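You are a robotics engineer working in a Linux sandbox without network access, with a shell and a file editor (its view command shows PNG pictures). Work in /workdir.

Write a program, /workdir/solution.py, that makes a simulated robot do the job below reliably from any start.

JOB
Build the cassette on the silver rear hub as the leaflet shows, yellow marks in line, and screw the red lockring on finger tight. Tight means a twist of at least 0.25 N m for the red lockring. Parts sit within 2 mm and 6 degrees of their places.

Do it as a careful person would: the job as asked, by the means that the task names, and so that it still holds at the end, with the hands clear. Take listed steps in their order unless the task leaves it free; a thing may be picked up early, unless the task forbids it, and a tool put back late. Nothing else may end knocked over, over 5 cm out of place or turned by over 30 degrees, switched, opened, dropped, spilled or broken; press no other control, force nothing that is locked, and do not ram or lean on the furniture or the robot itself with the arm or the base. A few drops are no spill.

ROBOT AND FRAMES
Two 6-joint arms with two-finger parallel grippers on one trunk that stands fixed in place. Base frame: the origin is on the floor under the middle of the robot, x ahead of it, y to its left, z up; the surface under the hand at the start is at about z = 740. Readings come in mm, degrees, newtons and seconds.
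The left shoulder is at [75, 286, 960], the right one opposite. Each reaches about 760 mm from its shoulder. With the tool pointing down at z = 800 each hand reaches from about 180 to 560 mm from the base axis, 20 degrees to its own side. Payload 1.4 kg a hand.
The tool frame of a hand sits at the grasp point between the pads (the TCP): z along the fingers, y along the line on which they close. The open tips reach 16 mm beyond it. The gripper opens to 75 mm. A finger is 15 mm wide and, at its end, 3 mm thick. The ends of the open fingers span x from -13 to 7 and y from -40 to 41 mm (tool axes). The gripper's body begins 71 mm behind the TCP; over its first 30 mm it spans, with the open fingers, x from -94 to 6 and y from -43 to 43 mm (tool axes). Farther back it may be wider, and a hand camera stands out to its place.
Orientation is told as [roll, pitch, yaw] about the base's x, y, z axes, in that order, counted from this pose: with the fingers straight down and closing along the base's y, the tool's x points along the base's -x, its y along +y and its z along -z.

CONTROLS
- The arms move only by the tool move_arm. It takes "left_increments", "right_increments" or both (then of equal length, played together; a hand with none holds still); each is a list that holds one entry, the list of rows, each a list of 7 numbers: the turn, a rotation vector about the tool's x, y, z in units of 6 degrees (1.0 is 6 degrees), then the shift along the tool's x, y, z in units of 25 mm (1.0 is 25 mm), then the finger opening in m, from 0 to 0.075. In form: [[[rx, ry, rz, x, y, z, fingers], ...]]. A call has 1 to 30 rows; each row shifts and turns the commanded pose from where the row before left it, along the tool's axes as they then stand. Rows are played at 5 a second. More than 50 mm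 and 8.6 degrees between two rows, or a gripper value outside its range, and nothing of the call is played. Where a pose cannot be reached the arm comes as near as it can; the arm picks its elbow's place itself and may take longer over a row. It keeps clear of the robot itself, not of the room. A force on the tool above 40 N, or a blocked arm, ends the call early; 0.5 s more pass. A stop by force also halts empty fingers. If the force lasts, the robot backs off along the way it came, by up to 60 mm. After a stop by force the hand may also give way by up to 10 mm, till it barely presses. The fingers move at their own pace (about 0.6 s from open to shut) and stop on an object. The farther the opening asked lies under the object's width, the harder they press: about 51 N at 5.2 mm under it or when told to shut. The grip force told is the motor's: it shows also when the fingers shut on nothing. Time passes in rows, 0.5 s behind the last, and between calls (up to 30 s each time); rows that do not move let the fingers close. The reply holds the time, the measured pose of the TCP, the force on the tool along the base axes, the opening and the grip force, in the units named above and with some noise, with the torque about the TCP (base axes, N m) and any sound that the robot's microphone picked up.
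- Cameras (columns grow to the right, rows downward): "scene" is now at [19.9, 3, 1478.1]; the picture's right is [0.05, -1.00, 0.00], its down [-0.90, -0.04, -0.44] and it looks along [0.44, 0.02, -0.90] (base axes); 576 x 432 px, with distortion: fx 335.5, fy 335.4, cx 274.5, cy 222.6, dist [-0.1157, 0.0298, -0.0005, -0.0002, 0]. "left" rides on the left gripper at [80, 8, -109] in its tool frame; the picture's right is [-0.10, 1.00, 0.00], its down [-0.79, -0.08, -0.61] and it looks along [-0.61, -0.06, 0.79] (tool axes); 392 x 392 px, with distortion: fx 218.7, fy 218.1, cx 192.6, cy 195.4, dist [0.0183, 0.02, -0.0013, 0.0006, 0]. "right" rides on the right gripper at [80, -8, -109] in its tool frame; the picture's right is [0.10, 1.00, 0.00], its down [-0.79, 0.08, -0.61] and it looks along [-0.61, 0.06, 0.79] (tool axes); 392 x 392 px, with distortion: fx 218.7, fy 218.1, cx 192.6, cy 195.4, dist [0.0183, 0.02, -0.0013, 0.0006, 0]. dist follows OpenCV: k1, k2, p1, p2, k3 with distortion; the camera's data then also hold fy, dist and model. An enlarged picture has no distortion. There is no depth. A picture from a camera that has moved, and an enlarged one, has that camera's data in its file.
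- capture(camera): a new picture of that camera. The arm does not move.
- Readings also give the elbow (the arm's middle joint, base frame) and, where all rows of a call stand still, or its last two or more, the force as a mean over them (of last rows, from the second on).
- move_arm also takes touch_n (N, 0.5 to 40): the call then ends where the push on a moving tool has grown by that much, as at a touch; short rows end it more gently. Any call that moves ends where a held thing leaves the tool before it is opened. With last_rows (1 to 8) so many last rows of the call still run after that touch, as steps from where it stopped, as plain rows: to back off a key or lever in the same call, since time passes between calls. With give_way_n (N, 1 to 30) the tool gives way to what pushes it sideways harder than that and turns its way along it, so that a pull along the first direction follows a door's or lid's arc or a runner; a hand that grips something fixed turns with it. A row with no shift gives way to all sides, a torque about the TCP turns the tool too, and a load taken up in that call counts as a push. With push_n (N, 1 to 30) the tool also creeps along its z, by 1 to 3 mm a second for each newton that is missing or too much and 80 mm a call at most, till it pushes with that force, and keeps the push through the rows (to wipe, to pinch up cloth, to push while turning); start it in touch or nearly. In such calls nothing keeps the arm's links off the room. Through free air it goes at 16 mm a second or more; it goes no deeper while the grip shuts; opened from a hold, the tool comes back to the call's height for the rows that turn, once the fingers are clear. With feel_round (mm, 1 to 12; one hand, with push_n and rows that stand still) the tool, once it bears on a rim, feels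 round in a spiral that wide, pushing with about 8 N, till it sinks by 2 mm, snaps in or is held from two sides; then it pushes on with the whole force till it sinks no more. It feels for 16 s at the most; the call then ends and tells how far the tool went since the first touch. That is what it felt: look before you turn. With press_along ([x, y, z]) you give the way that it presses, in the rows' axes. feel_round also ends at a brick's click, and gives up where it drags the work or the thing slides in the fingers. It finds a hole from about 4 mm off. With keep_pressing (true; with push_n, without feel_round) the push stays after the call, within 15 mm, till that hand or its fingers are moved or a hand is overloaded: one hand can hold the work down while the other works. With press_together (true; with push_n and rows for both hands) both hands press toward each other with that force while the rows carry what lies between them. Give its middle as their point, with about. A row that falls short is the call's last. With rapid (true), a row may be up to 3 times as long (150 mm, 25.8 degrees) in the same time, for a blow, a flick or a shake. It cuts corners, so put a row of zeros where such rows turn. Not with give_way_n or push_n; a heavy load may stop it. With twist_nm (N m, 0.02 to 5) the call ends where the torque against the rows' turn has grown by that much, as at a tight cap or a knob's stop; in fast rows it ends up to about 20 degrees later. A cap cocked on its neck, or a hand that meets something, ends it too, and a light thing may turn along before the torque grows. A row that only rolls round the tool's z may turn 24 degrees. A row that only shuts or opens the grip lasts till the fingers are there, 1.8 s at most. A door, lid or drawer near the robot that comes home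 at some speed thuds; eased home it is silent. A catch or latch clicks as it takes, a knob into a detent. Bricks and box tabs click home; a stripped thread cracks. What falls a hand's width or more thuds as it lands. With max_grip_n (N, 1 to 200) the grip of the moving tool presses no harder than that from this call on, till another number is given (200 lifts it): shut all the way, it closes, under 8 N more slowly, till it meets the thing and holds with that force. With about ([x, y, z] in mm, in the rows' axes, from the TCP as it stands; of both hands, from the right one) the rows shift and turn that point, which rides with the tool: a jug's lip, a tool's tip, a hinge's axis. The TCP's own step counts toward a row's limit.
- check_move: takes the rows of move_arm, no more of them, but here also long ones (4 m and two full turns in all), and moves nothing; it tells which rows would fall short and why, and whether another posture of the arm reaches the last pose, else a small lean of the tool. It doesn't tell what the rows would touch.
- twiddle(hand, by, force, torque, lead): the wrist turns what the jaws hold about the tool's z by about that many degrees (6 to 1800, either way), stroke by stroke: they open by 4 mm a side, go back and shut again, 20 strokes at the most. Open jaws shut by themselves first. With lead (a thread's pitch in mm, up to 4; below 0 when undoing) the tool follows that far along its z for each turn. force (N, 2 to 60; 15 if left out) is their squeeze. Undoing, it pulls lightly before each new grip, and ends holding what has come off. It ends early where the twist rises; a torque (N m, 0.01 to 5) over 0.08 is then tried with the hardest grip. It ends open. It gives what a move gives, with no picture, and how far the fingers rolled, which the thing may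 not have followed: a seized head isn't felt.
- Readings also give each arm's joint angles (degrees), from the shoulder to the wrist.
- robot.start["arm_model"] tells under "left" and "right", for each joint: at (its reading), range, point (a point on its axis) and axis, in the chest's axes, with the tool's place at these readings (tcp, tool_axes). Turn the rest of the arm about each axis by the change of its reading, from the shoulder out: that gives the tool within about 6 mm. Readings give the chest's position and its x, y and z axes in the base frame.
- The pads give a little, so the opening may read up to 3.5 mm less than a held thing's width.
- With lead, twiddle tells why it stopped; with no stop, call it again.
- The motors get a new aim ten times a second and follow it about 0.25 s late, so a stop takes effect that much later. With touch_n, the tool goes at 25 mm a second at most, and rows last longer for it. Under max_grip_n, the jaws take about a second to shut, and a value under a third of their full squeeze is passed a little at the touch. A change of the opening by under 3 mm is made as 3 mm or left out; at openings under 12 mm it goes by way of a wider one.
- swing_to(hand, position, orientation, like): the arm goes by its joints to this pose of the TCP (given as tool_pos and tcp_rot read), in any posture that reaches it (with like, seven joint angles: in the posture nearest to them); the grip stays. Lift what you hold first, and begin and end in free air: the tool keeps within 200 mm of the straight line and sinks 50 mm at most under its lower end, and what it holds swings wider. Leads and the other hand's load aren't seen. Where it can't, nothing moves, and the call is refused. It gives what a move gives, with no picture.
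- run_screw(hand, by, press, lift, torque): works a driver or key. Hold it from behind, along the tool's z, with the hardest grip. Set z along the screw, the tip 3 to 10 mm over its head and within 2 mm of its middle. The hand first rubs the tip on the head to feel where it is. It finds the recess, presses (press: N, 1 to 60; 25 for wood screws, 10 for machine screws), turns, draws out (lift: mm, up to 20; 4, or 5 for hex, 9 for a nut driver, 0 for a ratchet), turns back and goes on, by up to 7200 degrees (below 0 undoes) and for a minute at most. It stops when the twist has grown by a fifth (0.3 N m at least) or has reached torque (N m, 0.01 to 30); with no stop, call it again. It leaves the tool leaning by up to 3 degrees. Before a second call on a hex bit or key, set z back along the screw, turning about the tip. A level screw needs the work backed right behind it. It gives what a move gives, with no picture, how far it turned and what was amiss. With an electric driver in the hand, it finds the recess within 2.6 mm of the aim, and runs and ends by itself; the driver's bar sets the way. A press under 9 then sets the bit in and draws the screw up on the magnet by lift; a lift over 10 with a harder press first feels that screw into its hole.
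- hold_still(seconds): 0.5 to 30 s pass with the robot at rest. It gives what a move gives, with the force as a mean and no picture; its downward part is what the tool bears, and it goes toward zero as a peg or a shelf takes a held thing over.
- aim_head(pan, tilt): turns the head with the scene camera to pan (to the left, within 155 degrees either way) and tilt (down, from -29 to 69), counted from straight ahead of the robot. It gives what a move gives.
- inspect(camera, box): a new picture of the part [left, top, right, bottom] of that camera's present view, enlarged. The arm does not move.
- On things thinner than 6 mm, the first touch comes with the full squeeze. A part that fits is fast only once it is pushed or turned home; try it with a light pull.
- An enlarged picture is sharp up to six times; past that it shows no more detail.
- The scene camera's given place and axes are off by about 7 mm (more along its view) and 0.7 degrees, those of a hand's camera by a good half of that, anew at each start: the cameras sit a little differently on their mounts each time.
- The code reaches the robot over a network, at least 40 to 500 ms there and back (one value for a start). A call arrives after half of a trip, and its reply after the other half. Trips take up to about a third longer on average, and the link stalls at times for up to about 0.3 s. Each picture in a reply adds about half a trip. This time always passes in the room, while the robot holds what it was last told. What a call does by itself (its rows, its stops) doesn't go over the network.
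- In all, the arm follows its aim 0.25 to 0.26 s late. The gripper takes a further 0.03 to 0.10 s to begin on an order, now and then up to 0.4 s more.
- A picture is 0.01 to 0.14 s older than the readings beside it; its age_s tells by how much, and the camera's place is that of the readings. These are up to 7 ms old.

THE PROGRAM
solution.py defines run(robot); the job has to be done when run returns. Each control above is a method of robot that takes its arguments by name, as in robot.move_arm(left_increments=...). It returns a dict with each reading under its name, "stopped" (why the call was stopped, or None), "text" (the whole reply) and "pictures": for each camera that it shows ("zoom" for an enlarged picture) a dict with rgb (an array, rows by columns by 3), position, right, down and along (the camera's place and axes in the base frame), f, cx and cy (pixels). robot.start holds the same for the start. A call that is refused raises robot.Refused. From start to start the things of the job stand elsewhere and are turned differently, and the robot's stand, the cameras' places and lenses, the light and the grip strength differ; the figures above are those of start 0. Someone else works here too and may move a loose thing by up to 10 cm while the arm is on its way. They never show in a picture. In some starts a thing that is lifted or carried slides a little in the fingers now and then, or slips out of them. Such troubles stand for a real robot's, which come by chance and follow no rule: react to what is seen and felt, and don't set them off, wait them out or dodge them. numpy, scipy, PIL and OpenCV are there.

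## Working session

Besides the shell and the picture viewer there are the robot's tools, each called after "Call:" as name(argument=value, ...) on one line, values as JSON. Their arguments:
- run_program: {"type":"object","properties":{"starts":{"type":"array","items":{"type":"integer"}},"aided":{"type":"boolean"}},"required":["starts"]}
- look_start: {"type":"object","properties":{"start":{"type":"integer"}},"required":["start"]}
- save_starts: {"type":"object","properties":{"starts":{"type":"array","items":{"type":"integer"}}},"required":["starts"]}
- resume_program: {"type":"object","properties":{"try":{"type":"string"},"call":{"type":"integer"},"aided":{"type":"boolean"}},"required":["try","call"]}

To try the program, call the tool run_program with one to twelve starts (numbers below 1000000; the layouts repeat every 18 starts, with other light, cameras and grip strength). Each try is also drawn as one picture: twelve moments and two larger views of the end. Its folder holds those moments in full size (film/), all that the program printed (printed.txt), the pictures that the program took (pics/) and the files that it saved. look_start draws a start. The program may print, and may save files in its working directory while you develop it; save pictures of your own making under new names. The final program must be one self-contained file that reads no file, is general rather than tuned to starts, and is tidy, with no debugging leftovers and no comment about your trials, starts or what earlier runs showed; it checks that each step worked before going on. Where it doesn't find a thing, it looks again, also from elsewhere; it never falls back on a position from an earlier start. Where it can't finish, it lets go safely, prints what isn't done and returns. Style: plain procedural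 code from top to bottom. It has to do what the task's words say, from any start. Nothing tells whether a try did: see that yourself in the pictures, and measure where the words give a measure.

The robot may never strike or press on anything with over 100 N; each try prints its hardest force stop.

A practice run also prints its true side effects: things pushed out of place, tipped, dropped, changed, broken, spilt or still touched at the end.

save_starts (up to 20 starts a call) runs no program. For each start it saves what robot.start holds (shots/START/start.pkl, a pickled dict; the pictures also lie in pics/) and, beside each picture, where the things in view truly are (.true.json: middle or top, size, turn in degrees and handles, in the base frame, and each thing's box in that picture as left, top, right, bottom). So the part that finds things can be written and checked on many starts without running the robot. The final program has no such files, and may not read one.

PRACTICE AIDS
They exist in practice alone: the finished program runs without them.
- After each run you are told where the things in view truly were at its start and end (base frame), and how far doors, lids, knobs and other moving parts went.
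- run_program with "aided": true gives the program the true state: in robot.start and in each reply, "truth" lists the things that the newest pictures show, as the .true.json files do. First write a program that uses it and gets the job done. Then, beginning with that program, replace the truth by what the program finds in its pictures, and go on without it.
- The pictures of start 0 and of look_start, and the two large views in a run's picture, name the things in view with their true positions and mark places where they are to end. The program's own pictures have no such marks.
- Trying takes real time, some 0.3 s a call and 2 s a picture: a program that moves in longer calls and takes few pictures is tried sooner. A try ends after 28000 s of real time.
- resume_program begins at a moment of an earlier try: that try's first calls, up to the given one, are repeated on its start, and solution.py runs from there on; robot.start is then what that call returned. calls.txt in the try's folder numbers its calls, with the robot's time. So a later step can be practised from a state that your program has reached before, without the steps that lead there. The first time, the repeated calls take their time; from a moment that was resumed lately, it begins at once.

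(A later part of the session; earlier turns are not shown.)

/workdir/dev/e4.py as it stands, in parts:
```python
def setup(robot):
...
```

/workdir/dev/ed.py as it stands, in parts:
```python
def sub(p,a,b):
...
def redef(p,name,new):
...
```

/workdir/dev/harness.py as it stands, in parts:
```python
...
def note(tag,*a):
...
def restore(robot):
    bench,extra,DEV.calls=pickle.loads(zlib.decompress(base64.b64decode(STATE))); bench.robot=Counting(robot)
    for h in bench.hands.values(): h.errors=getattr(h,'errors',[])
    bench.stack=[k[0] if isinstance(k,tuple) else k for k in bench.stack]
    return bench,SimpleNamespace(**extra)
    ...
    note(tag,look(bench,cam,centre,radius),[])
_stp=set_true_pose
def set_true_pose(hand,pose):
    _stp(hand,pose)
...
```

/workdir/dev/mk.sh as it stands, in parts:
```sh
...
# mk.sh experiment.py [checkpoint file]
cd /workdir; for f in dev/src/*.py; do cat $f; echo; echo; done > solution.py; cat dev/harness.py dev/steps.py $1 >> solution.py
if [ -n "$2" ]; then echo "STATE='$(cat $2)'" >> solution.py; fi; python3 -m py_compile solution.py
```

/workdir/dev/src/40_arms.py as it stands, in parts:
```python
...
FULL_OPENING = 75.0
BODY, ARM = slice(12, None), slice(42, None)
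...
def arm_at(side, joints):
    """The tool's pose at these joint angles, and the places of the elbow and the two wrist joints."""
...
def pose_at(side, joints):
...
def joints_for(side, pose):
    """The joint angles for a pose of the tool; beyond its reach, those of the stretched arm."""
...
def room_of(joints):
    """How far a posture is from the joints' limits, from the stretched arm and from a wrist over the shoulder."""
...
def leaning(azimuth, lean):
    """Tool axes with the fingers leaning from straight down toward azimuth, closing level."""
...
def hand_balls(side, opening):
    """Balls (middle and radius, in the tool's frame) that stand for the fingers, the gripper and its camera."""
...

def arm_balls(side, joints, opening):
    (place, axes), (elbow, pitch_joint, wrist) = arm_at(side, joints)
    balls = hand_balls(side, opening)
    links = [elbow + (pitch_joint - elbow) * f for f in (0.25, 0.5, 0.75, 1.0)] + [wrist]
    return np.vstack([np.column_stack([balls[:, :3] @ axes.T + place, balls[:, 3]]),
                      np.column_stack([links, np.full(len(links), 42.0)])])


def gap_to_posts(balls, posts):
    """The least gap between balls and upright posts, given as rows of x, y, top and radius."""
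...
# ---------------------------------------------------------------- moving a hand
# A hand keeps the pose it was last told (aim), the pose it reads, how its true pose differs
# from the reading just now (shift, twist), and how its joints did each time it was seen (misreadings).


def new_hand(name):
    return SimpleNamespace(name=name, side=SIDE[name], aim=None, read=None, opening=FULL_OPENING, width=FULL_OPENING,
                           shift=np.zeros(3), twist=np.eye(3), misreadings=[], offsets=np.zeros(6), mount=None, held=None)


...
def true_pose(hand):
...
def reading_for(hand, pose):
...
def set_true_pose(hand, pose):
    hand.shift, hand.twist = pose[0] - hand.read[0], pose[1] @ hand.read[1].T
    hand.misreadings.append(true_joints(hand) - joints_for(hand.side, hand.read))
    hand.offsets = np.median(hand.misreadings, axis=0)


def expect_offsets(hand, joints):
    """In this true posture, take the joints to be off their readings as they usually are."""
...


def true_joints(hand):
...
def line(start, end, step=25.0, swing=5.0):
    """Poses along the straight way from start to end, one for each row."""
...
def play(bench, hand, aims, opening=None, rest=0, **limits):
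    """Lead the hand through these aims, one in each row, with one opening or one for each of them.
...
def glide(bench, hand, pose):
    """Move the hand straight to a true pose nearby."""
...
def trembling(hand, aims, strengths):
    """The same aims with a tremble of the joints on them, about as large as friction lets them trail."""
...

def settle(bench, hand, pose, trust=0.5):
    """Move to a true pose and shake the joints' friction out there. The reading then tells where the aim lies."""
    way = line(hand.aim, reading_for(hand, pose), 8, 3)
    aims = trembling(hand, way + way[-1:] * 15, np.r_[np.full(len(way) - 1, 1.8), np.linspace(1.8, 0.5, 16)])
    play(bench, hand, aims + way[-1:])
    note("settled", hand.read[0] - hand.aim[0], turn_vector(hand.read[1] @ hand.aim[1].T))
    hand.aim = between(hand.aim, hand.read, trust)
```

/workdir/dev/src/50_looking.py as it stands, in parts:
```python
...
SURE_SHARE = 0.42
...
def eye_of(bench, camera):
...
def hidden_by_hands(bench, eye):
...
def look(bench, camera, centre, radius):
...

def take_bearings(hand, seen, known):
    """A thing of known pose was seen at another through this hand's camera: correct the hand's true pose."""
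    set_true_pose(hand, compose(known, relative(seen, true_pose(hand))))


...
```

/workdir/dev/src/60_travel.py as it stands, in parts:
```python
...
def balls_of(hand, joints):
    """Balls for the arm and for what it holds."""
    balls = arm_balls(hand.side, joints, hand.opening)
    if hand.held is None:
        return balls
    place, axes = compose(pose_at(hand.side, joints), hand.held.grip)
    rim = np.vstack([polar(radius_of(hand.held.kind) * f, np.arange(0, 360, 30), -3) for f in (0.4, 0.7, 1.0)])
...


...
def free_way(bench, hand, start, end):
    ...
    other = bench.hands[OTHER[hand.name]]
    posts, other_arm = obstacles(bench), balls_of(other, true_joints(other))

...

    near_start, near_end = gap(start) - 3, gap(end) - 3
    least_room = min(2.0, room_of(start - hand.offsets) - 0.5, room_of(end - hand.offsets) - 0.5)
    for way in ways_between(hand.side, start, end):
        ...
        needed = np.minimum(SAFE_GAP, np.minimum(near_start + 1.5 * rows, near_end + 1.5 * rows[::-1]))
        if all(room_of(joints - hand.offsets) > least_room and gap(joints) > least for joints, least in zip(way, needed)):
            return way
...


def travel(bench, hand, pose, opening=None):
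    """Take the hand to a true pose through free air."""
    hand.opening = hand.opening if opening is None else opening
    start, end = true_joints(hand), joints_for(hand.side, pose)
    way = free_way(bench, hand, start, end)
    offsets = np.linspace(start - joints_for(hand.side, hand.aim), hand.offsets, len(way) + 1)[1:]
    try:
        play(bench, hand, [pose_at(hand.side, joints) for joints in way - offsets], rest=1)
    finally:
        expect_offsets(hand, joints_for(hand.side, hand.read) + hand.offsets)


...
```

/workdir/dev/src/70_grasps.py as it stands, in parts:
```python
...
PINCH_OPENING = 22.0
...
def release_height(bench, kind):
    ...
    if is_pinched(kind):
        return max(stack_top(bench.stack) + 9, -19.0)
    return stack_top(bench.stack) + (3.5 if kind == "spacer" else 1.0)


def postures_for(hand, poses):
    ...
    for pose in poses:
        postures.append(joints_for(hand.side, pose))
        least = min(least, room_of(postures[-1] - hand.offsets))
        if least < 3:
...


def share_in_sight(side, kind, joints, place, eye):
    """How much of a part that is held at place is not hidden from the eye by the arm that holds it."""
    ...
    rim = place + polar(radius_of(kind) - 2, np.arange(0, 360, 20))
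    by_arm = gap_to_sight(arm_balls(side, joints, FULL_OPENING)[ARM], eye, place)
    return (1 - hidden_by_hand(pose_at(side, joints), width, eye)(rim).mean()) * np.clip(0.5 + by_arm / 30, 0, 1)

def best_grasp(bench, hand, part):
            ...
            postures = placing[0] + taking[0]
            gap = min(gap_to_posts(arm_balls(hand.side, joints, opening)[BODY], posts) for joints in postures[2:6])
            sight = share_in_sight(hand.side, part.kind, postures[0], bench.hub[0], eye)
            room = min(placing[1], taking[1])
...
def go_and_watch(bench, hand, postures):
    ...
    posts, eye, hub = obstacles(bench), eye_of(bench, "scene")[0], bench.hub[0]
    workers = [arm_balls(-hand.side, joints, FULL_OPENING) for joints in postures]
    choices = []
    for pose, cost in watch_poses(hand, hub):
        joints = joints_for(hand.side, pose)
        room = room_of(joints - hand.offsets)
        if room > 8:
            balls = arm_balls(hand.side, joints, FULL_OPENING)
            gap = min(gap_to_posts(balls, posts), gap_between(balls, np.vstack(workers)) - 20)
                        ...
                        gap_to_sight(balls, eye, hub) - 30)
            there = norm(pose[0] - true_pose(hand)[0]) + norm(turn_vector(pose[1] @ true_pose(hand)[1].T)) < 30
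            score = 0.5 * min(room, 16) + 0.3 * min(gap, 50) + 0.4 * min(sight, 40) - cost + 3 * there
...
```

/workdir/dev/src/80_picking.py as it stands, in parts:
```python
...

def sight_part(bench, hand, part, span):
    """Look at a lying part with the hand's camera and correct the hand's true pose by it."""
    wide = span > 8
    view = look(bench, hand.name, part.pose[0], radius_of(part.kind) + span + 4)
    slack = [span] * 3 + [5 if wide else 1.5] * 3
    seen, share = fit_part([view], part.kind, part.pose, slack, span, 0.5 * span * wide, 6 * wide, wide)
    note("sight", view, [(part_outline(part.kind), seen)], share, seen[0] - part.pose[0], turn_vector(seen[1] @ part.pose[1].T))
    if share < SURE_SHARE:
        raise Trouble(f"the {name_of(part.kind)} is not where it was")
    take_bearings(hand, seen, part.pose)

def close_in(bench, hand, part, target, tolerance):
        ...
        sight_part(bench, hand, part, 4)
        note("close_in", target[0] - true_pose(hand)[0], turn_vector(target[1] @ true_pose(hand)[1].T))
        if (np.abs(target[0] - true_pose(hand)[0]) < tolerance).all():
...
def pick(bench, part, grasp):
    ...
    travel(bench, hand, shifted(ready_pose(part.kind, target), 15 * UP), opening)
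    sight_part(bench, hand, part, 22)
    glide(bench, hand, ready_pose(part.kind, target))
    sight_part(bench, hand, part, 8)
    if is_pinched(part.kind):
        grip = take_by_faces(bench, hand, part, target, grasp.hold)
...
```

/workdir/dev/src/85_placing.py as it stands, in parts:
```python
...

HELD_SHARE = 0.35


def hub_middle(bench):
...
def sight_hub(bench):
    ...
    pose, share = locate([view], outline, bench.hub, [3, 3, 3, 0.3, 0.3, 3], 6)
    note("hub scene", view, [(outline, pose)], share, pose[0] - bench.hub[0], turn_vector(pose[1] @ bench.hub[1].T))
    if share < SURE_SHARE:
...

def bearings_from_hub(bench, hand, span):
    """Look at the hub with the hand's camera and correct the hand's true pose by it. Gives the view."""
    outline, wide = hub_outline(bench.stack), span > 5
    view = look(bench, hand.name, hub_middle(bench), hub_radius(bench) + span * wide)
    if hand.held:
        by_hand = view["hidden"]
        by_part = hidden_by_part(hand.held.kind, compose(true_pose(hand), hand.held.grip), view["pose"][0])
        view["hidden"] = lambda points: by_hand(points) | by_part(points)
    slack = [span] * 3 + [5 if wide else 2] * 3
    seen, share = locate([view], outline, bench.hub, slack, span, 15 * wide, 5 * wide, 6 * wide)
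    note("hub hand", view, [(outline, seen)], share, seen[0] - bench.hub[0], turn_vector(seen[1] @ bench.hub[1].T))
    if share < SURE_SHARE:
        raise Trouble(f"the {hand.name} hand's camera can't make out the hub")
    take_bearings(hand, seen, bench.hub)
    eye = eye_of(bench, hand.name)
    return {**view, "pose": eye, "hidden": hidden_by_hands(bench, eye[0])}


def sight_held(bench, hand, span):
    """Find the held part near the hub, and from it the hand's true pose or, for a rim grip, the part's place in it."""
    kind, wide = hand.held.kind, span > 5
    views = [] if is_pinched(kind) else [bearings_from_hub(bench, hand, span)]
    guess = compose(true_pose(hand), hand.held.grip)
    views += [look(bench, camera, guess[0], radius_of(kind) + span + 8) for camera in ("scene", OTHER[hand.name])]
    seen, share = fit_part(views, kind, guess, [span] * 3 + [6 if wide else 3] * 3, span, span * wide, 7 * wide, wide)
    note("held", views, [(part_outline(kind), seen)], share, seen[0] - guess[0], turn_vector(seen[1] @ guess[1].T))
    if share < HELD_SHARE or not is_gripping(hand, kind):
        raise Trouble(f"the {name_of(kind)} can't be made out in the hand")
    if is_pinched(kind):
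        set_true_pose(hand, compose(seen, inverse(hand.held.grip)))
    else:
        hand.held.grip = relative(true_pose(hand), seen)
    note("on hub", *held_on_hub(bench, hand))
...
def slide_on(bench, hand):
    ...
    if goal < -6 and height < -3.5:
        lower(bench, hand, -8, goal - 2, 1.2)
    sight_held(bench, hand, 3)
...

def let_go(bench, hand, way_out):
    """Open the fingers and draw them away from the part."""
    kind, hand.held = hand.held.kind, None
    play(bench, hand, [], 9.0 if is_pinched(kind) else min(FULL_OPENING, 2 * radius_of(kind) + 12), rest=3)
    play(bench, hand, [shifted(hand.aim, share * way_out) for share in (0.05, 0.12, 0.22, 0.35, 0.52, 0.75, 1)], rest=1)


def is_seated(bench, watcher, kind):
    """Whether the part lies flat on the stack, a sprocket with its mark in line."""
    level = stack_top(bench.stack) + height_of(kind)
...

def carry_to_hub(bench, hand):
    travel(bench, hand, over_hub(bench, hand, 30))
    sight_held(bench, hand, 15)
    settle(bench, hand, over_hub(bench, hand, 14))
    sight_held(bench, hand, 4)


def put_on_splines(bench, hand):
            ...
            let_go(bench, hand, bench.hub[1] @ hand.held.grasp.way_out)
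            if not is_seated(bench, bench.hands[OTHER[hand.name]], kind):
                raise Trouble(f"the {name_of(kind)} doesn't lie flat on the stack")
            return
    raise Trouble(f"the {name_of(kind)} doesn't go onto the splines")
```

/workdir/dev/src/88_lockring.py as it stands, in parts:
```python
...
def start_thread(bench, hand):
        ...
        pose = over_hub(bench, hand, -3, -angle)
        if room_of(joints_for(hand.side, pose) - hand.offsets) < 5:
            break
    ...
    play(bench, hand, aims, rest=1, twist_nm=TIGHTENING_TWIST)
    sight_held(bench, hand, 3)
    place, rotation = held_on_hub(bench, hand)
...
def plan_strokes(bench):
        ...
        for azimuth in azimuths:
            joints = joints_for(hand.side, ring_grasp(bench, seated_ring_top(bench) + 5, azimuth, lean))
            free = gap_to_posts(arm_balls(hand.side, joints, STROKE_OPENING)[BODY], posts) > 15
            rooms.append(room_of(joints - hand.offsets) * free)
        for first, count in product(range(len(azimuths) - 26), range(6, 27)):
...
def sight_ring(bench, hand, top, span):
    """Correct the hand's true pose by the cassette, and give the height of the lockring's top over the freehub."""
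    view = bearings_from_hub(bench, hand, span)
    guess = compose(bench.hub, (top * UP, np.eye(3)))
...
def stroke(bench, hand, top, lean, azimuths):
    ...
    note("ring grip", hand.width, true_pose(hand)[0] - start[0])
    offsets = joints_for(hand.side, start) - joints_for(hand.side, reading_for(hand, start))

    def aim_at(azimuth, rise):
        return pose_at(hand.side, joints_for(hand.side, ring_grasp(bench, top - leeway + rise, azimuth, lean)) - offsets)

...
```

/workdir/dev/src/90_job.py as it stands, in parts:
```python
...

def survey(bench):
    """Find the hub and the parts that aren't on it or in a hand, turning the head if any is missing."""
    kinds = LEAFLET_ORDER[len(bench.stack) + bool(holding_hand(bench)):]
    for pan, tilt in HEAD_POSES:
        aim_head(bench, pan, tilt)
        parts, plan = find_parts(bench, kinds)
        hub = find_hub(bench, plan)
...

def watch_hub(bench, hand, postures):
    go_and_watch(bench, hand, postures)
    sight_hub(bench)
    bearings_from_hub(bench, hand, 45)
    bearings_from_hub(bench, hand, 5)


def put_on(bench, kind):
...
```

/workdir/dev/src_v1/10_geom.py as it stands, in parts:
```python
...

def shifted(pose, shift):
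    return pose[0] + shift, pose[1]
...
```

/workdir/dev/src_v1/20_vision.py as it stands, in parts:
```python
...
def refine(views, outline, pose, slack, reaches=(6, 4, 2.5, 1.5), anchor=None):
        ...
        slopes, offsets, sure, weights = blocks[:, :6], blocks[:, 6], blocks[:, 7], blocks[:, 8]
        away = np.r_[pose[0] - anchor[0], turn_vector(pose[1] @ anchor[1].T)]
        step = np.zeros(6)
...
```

```bash
cd /workdir
python3 - <<'E'
exec(open('dev/ed.py').read())
G='src/10_geom.py'
sub(G,'''def shifted(pose, shift):''','''def difference(a, b):
    """The shift and the turn that lead from pose b to pose a."""
    return np.r_[a[0] - b[0], turn_vector(a[1] @ b[1].T)]


def shifted(pose, shift):''')
sub('src/20_vision.py','away = np.r_[pose[0] - anchor[0], turn_vector(pose[1] @ anchor[1].T)]','away = difference(pose, anchor)')
A='src/40_arms.py'
sub(A,'''def arm_balls(side, joints, opening):
    (place, axes), (elbow, pitch_joint, wrist) = arm_at(side, joints)
    balls = hand_balls(side, opening)
''','''def arm_balls(hand, joints, opening):
    (place, axes), (elbow, pitch_joint, wrist) = arm_at(hand.side, joints + hand.offsets)
    balls = hand_balls(hand.side, opening)
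''')
sub(A,'''np.column_stack([links, np.full(len(links), 42.0)])])''','''np.column_stack([links, np.full(len(links), 42.0)])]) + [*hand.base, 0]''')
sub(A,'''# A hand keeps the pose it was last told (aim), the pose it reads, how its true pose differs
# from the reading just now (shift, twist), and how its joints did each time it was seen (misreadings).
''','''# True poses are those in the scene camera's frame. A hand keeps the pose it was last told (aim), the pose
# it reads, and how its true pose differs from that just now (shift, twist). From all its sightings it
# learns how far its joints are off their readings (offsets) and its shoulder off its place (base).

SIGHTING_NOISE = np.array([2, 2, 2, 0.6, 0.6, 0.6])
LIKELY_ERRORS = np.array([0.7, 0.8, 1.3, 2.5, 2.5, 2.5, 9, 9, 7])
''')
sub(A,'misreadings=[], offsets=np.zeros(6), mount=None','sightings={}, offsets=np.zeros(6), base=np.zeros(3),\n                           mount=None')
redef(A,'set_true_pose','''
def posture_for(hand, pose):
    """The joint readings at which the hand has this true pose."""
    return joints_for(hand.side, shifted(pose, -hand.base)) - hand.offsets


def pose_of(hand, joints):
    """The hand's true pose at these joint readings."""
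    return shifted(pose_at(hand.side, joints + hand.offsets), hand.base)


def set_true_pose(hand, pose):
    hand.shift, hand.twist = pose[0] - hand.read[0], pose[1] @ hand.read[1].T


def learn_true_pose(hand, pose):
    set_true_pose(hand, pose)
    joints = joints_for(hand.side, hand.read)
    slopes = [difference(pose_at(hand.side, joints + step), pose_at(hand.side, joints)) * 100 for step in np.eye(6) / 100]
    equations = np.column_stack([*slopes, np.eye(6, 3), difference(pose, hand.read)]) / SIGHTING_NOISE[:, None]
    hand.sightings[tuple(joints // 30)] = equations
    rows = np.vstack([*hand.sightings.values(), np.eye(9, 10) / LIKELY_ERRORS[:, None]])
    hand.offsets, hand.base = np.split(np.linalg.lstsq(rows[:, :9], rows[:, 9], rcond=None)[0], [6])
''')
redef(A,'expect_offsets','')
redef(A,'true_joints','')
redef(A,'settle','''
def settle(bench, hand, pose, trust=0.5):
    """Move to a true pose and shake the joints' friction out there. The reading then tells where the aim lies."""
    way = line(hand.aim, reading_for(hand, pose), 8, 3)
    aims = trembling(hand, way + way[-1:] * 13, np.r_[np.full(len(way) - 1, 1.8), np.linspace(1.8, 0.5, 14)])
    play(bench, hand, aims + way[-1:])
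    note("settled", difference(hand.read, hand.aim))
    hand.aim = between(hand.aim, hand.read, trust)
''')
K='src/50_looking.py'
sub(K,'set_true_pose(hand, compose(known','learn_true_pose(hand, compose(known')
sub(K,'''def take_bearings(''','''def leeway(span):
    """Slack, span, depth and tilt for locating a thing that may be this far from where a hand is thought to be."""
    return [span] * 3 + [1.2 + span / 6] * 3, span, span / 2, span / 4


def take_bearings(''')
T='src/60_travel.py'
sub(T,'balls = arm_balls(hand.side, joints, hand.opening)','balls = arm_balls(hand, joints, hand.opening)')
sub(T,'compose(pose_at(hand.side, joints), hand.held.grip)','compose(pose_of(hand, joints), hand.held.grip)')
sub(T,'balls_of(other, true_joints(other))','balls_of(other, joints_for(other.side, other.read))')
sub(T,'room_of(start - hand.offsets) - 0.5, room_of(end - hand.offsets) - 0.5','room_of(start) - 0.5, room_of(end) - 0.5')
sub(T,'room_of(joints - hand.offsets) >','room_of(joints) >')
redef(T,'travel','''
def travel(bench, hand, pose, opening=None):
    """Take the hand to a true pose through free air."""
    hand.opening = hand.opening if opening is None else opening
    way = free_way(bench, hand, joints_for(hand.side, hand.aim), posture_for(hand, pose))
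    try:
        play(bench, hand, [pose_at(hand.side, joints) for joints in way], rest=1)
    finally:
        set_true_pose(hand, pose_of(hand, joints_for(hand.side, hand.read)))
''')
R='src/70_grasps.py'
sub(R,'''        postures.append(joints_for(hand.side, pose))
        least = min(least, room_of(postures[-1] - hand.offsets))''','''        postures.append(posture_for(hand, pose))
        least = min(least, room_of(postures[-1]))''')
sub(R,'def share_in_sight(side, kind','def share_in_sight(hand, kind')
sub(R,'arm_balls(side, joints, FULL_OPENING)[ARM]','arm_balls(hand, joints, FULL_OPENING)[ARM]')
sub(R,'hidden_by_hand(pose_at(side, joints)','hidden_by_hand(pose_of(hand, joints)')
sub(R,'arm_balls(hand.side, joints, opening)[BODY]','arm_balls(hand, joints, opening)[BODY]')
sub(R,'share_in_sight(hand.side,','share_in_sight(hand,')
sub(R,'workers = [arm_balls(-hand.side, joints, FULL_OPENING) for joints in postures]','workers = [arm_balls(bench.hands[OTHER[hand.name]], joints, FULL_OPENING) for joints in postures]')
sub(R,'''        joints = joints_for(hand.side, pose)
        room = room_of(joints - hand.offsets)''','''        joints = posture_for(hand, pose)
        room = room_of(joints)''')
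sub(R,'balls = arm_balls(hand.side, joints, FULL_OPENING)','balls = arm_balls(hand, joints, FULL_OPENING)')
sub(R,'norm(pose[0] - true_pose(hand)[0]) + norm(turn_vector(pose[1] @ true_pose(hand)[1].T)) < 30','norm(difference(pose, true_pose(hand))) < 30')
sub(R,'return max(stack_top(bench.stack) + 9, -19.0)','return stack_top(bench.stack) + 7')
P='src/80_picking.py'
redef(P,'sight_part','''
def sight_part(bench, hand, part, span):
    """Look at a lying part with the hand's camera and correct the hand's true pose by it."""
    view = look(bench, hand.name, part.pose[0], radius_of(part.kind) + span + 4)
    seen, share = fit_part([view], part.kind, part.pose, *leeway(span), any_turn=span > 10)
    note("sight", view, [(part_outline(part.kind), seen)], share, difference(seen, part.pose))
    if share < SURE_SHARE:
        raise Trouble(f"the {name_of(part.kind)} is not where it was")
    take_bearings(hand, seen, part.pose)
''')
sub(P,'note("close_in", target[0] - true_pose(hand)[0], turn_vector(target[1] @ true_pose(hand)[1].T))','note("close_in", difference(target, true_pose(hand)))')
sub(P,'''    sight_part(bench, hand, part, 22)
    glide(bench, hand, ready_pose(part.kind, target))
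    sight_part(bench, hand, part, 8)
''','''    sight_part(bench, hand, part, 22)
    settle(bench, hand, ready_pose(part.kind, target), trust=0.8)
    sight_part(bench, hand, part, 6)
''')
L='src/85_placing.py'
redef(L,'bearings_from_hub','''
def bearings_from_hub(bench, hand, span):
    """Look at the hub with the hand's camera and correct the hand's true pose by it. Gives the view."""
    outline = hub_outline(bench.stack)
    view = look(bench, hand.name, hub_middle(bench), hub_radius(bench) + span)
    if hand.held:
        by_hand = view["hidden"]
        by_part = hidden_by_part(hand.held.kind, compose(true_pose(hand), hand.held.grip), view["pose"][0])
        view["hidden"] = lambda points: by_hand(points) | by_part(points)
    seen, share = locate([view], outline, bench.hub, *leeway(span), spin=min(span / 4, 5))
    note("hub hand", view, [(outline, seen)], share, difference(seen, bench.hub))
    if share < SURE_SHARE:
        raise Trouble(f"the {hand.name} hand's camera can't make out the hub")
    take_bearings(hand, seen, bench.hub)
    eye = eye_of(bench, hand.name)
    return {**view, "pose": eye, "hidden": hidden_by_hands(bench, eye[0])}
''')
redef(L,'sight_held','''
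def sight_held(bench, hand, span):
    """Find the held part near the hub, and so its place in the hand."""
    kind = hand.held.kind
    views = [] if is_pinched(kind) else [bearings_from_hub(bench, hand, span)]
    guess = compose(true_pose(hand), hand.held.grip)
    views += [look(bench, camera, guess[0], radius_of(kind) + span + 8) for camera in ("scene", OTHER[hand.name])]
    seen, share = fit_part(views, kind, guess, *leeway(span), any_turn=span > 10)
    note("held", views, [(part_outline(kind), seen)], share, difference(seen, guess))
    if share < HELD_SHARE or not is_gripping(hand, kind):
        raise Trouble(f"the {name_of(kind)} can't be made out in the hand")
    hand.held.grip = relative(true_pose(hand), seen)
    note("on hub", *held_on_hub(bench, hand))
''')
sub(L,'pose[0] - bench.hub[0], turn_vector(pose[1] @ bench.hub[1].T))','difference(pose, bench.hub))')
sub(L,'lower(bench, hand, -8, goal - 2, 1.2)','lower(bench, hand, -8, goal - 0.5, 1.2)')
redef(L,'let_go','''
def let_go(bench, hand, way_out):
    """Open the fingers and draw them away from the part. Under a pinched one they have only the room that the stack leaves."""
    kind, hand.held = hand.held.kind, None
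    opening = min(FULL_OPENING, 2 * radius_of(kind) + 12)
    play(bench, hand, [], (8.0 if bench.stack else PINCH_OPENING) if is_pinched(kind) else opening, rest=3)
    aims = [shifted(hand.aim, share * way_out) for share in np.linspace(0.15, 1, 10) ** 1.5]
    play(bench, hand, trembling(hand, aims, np.linspace(1.3, 0, 10)), rest=1)
''')
redef(L,'is_seated','''
def sight_on_hub(bench, kind, cameras):
    """Find a part that has been let go on the freehub. Gives its pose, and whether it lies flat on the stack."""
    level = stack_top(bench.stack) + height_of(kind)
    views = [look(bench, camera, bench.hub[0] + (level + 3) * UP, radius_of(kind) + 16) for camera in cameras]
    fits = []
    for rise in np.arange(0, 3 - level, 3.0).tolist() or [0]:
        outline = on_hub_outline(kind, level + rise)
        for tip in [np.zeros(3), *polar(9, np.arange(0, 360, 45))]:
            guess = compose(bench.hub, ((level + rise) * UP, turn(tip)))
            fits.append(refine(views, outline, guess, [1, 1, 4, 4, 4, 3]))
        if max(share for _, share in fits) > 0.7:
            break
    seen, share = max(fits, key=lambda fit: fit[1])
    place, axes = relative(bench.hub, seen)
    note("seated", views, [(outline, seen)], share, place - level * UP, turn_vector(axes))
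    if share < HELD_SHARE:
        raise Trouble(f"the {name_of(kind)} can't be made out on the hub")
    return seen, abs(place[2] - level) < 1.3 and tilt_of(axes) < 3


def press_flat(bench, hand, part):
    """Press a part that has stuck on the splines down onto the stack, with a fingertip on each side of the freehub."""
    def straddling(axes, height):
        return bench.hub[0] + height * UP - axes @ [7, 0, 16], axes

    posts, choices = obstacles(bench), []
    high, seat = relative(bench.hub, part.pose)[0][2] + 4, stack_top(bench.stack) + height_of(part.kind)
    for azimuth, lean in product(range(0, 360, 10), range(5, 46, 5)):
        axes = leaning(azimuth, lean)
        found = postures_for(hand, [straddling(axes, height) for height in (seat, seat - 20, 30)])
        if found and gap_to_posts(arm_balls(hand, found[0][0], STRADDLE)[BODY], posts) > 8:
            choices.append((100 * abs(axes[:, 1] @ part.pose[1][:, 2]) + 0.5 * min(found[1], 12) - 0.1 * lean, axes, found[0]))
    if not choices:
        raise Trouble(f"the {hand.name} hand can't press the {name_of(part.kind)} down")
    _, axes, postures = max(choices, key=lambda choice: choice[0])
    go_and_watch(bench, bench.hands[OTHER[hand.name]], postures)
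    travel(bench, hand, straddling(axes, 30), STRADDLE)
    sight_part(bench, hand, part, 12)
    close_in(bench, hand, part, straddling(axes, max(high + 6, 4)), 1.5)
    heights = np.r_[np.arange(max(high + 6, 4), seat - 20, -2.0), np.full(6, seat - 20)]
    play(bench, hand, trembling(hand, [reading_for(hand, straddling(axes, height)) for height in heights], 1.2))
    glide(bench, hand, straddling(axes, 30))


def see_seated(bench, hand, kind):
    """See that the part lies flat on the stack, and press it down where it doesn't."""
    watcher = bench.hands[OTHER[hand.name]]
    for presses_left in (3, 2, 1, 0):
        pose, seated = sight_on_hub(bench, kind, ("scene", watcher.name))
        if seated:
            return
        if presses_left:
            press_flat(bench, hand, SimpleNamespace(kind=kind, pose=pose))
    raise Trouble(f"the {name_of(kind)} doesn't lie flat on the stack")
''')
sub(L,'''            if not is_seated(bench, bench.hands[OTHER[hand.name]], kind):
                raise Trouble(f"the {name_of(kind)} doesn't lie flat on the stack")
            return
''','''            return see_seated(bench, hand, kind)
''')
sub(L,'HELD_SHARE = 0.35\n','HELD_SHARE = 0.35\nSTRADDLE = 39.0\n')
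redef(L,'carry_to_hub','''
def carry_to_hub(bench, hand):
    travel(bench, hand, over_hub(bench, hand, 36))
    sight_held(bench, hand, 20)
    settle(bench, hand, over_hub(bench, hand, 19), trust=0.8)
    sight_held(bench, hand, 4)
''')
Q='src/88_lockring.py'
sub(Q,'room_of(joints_for(hand.side, pose) - hand.offsets) < 5','room_of(posture_for(hand, pose)) < 5')
sub(Q,'joints = joints_for(hand.side, ring_grasp(bench, seated','joints = posture_for(hand, ring_grasp(bench, seated')
sub(Q,'arm_balls(hand.side, joints, STROKE_OPENING)','arm_balls(hand, joints, STROKE_OPENING)')
sub(Q,'room_of(joints - hand.offsets) * free','room_of(joints) * free')
sub(Q,'''    offsets = joints_for(hand.side, start) - joints_for(hand.side, reading_for(hand, start))
''','''    correction = joints_for(hand.side, reading_for(hand, start)) - posture_for(hand, start)
''')
sub(Q,'joints_for(hand.side, ring_grasp(bench, top - leeway + rise, azimuth, lean)) - offsets)','posture_for(hand, ring_grasp(bench, top - leeway + rise, azimuth, lean)) + correction)')
s=open('dev/'+Q).read().replace('leeway','spare'); open('dev/'+Q,'w').write(s)
J='src/90_job.py'
redef(J,'watch_hub','''
def watch_hub(bench, hand, postures):
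    go_and_watch(bench, hand, postures)
    sight_hub(bench)
    bearings_from_hub(bench, hand, 20 if hand.sightings else 50)
    bearings_from_hub(bench, hand, 4)
''')
sub(J,'''                survey(bench)
            if len''','''                survey(bench)
            for hand in bench.hands.values():
                if not hand.sightings:
                    other = bench.hands[OTHER[hand.name]]
                    watch_hub(bench, hand, [joints_for(other.side, other.read)])
            if len''')
H='harness.py'
sub(H,'''_stp=set_true_pose
def set_true_pose(hand,pose):''','''_stp=learn_true_pose
def learn_true_pose(hand,pose):''')
sub(H,"    for h in bench.hands.values(): h.errors=getattr(h,'errors',[])\n","")
E
python3 dev/plans.py 0 2 4 6 8 10 > /tmp/p0 & python3 dev/plans.py 1 3 5 7 9 > /tmp/p1; wait; cat /tmp/p0 /tmp/p1 | cut -d'|' -f1,3,4,5;  grep -c NO /tmp/p0 /tmp/p1; dev/mk.sh dev/full.py; python3 -m pyflakes solution.py
```

```text
(435, -5) 7 28l -80/68t r13 g8 s0.9 | 24l 5/50t r11 g10 s0.9 | 21l -80/68t r16 g8 s0.9 | 19l -85/68t r12 g8 s0.9 
(435, -55) 8 28l -85/68t r17 g8 s0.9 | 24l -0/50t r15 g10 s0.9 | 21l -85/68t r19 g8 s0.9 | 19l -85/68t r18 g8 s0.9 
(435, 45) 6 28l -75/62t r11 g16 s0.9 | 24l 10/62t r10 g8 s0.9 | 21l -75/68t r12 g8 s0.9 | 19l -80/68t r10 g8 s0.8 
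(485, -55) 8 28l -85/68 r14 g8 s0.9 | 24l 5/50 r14 g10 s0.9 | 21l -85/68 r15 g8 s0.9 | 19l -85/68 r16 g8 s0.9 
(535, -5) 8 28l -75/68t r15 g8 s0.9 | 24l 15/62 r14 g8 s0.9 | 21l -80/68 r15 g8 s0.9 | 19l 15/62 r13 g17 s0.9 
(435, 95) 5 28l -70/62t r9 g16 s0.9 | 24l -70/56t r9 g9 s0.9 | 21l -70/68t r10 g8 s0.9 | 19l -70/50t r10 g10 s0.9 
(485, -5) 7 28l -75/68t r18 g8 s0.9 | 24l 10/62 r14 g8 s0.9 | 21l -80/68t r16 g8 s0.9 | 19l -80/68 r16 g8 s0.8 
(485, 95) 5 28l -65/68t r11 g8 s0.9 | 24l 20/62t r10 g8 s0.9 | 21l -70/68t r13 g8 s0.9 | 19l -70/50t r11 g10 s0.9 
(535, -55) 9 28l -80/68 r18 g8 s0.9 | 24l 10/62 r16 g8 s0.9 | 21l -80/68 r20 g8 s0.9 | 19l 10/62 r17 g17 s0.9 
(535, 45) 6 28l 15/62t r16 g6 s0.9 | 24l 15/62 r15 g8 s0.9 | 21l -70/68t r17 g8 s0.9 | 19l 20/62 r12 g17 s0.9 
(485, -105) 10 28l -85/68 r16 g8 s0.9 | 24l -0/50 r19 g10 s0.9 | 21l -90/68 r17 g8 s0.9 | 19l 5/68 r15 g8 s0.9 
/tmp/p0:0
/tmp/p1:0
python3.13: No module named pyflakes
```

```bash
cd /workdir && ls && ls dev dev/src && wc -l dev/src/* solution.py
```

```text
__pycache__
dev
pics
runs
shots
solution.py
start0
dev:
base.py
dv.py
e1.py
e10.py
e11.py
e12.py
e2.py
e3.py
e4.py
e5.py
e6.py
e7.py
e8.py
e9.py
ed.py
fake.py
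full.py
harness.py
kin.py
log.sh
meas.py
mk.sh
mont.py
mot0.py
pairs.py
plans.py
plot.py
res.py
show.py
src
src_v1
steps.py
t1.py
t2.py
t3.py
t4.py
t5.py
vis0.py

dev/src:
10_geom.py
20_vision.py
30_shapes.py
40_arms.py
50_looking.py
60_travel.py
70_grasps.py
80_picking.py
85_placing.py
88_lockring.py
90_job.py
   103 dev/src/10_geom.py
   186 dev/src/20_vision.py
   204 dev/src/30_shapes.py
   203 dev/src/40_arms.py
   210 dev/src/50_looking.py
   102 dev/src/60_travel.py
   151 dev/src/70_grasps.py
    77 dev/src/80_picking.py
   186 dev/src/85_placing.py
   109 dev/src/88_lockring.py
   108 dev/src/90_job.py
  1711 solution.py
  3350 total
```

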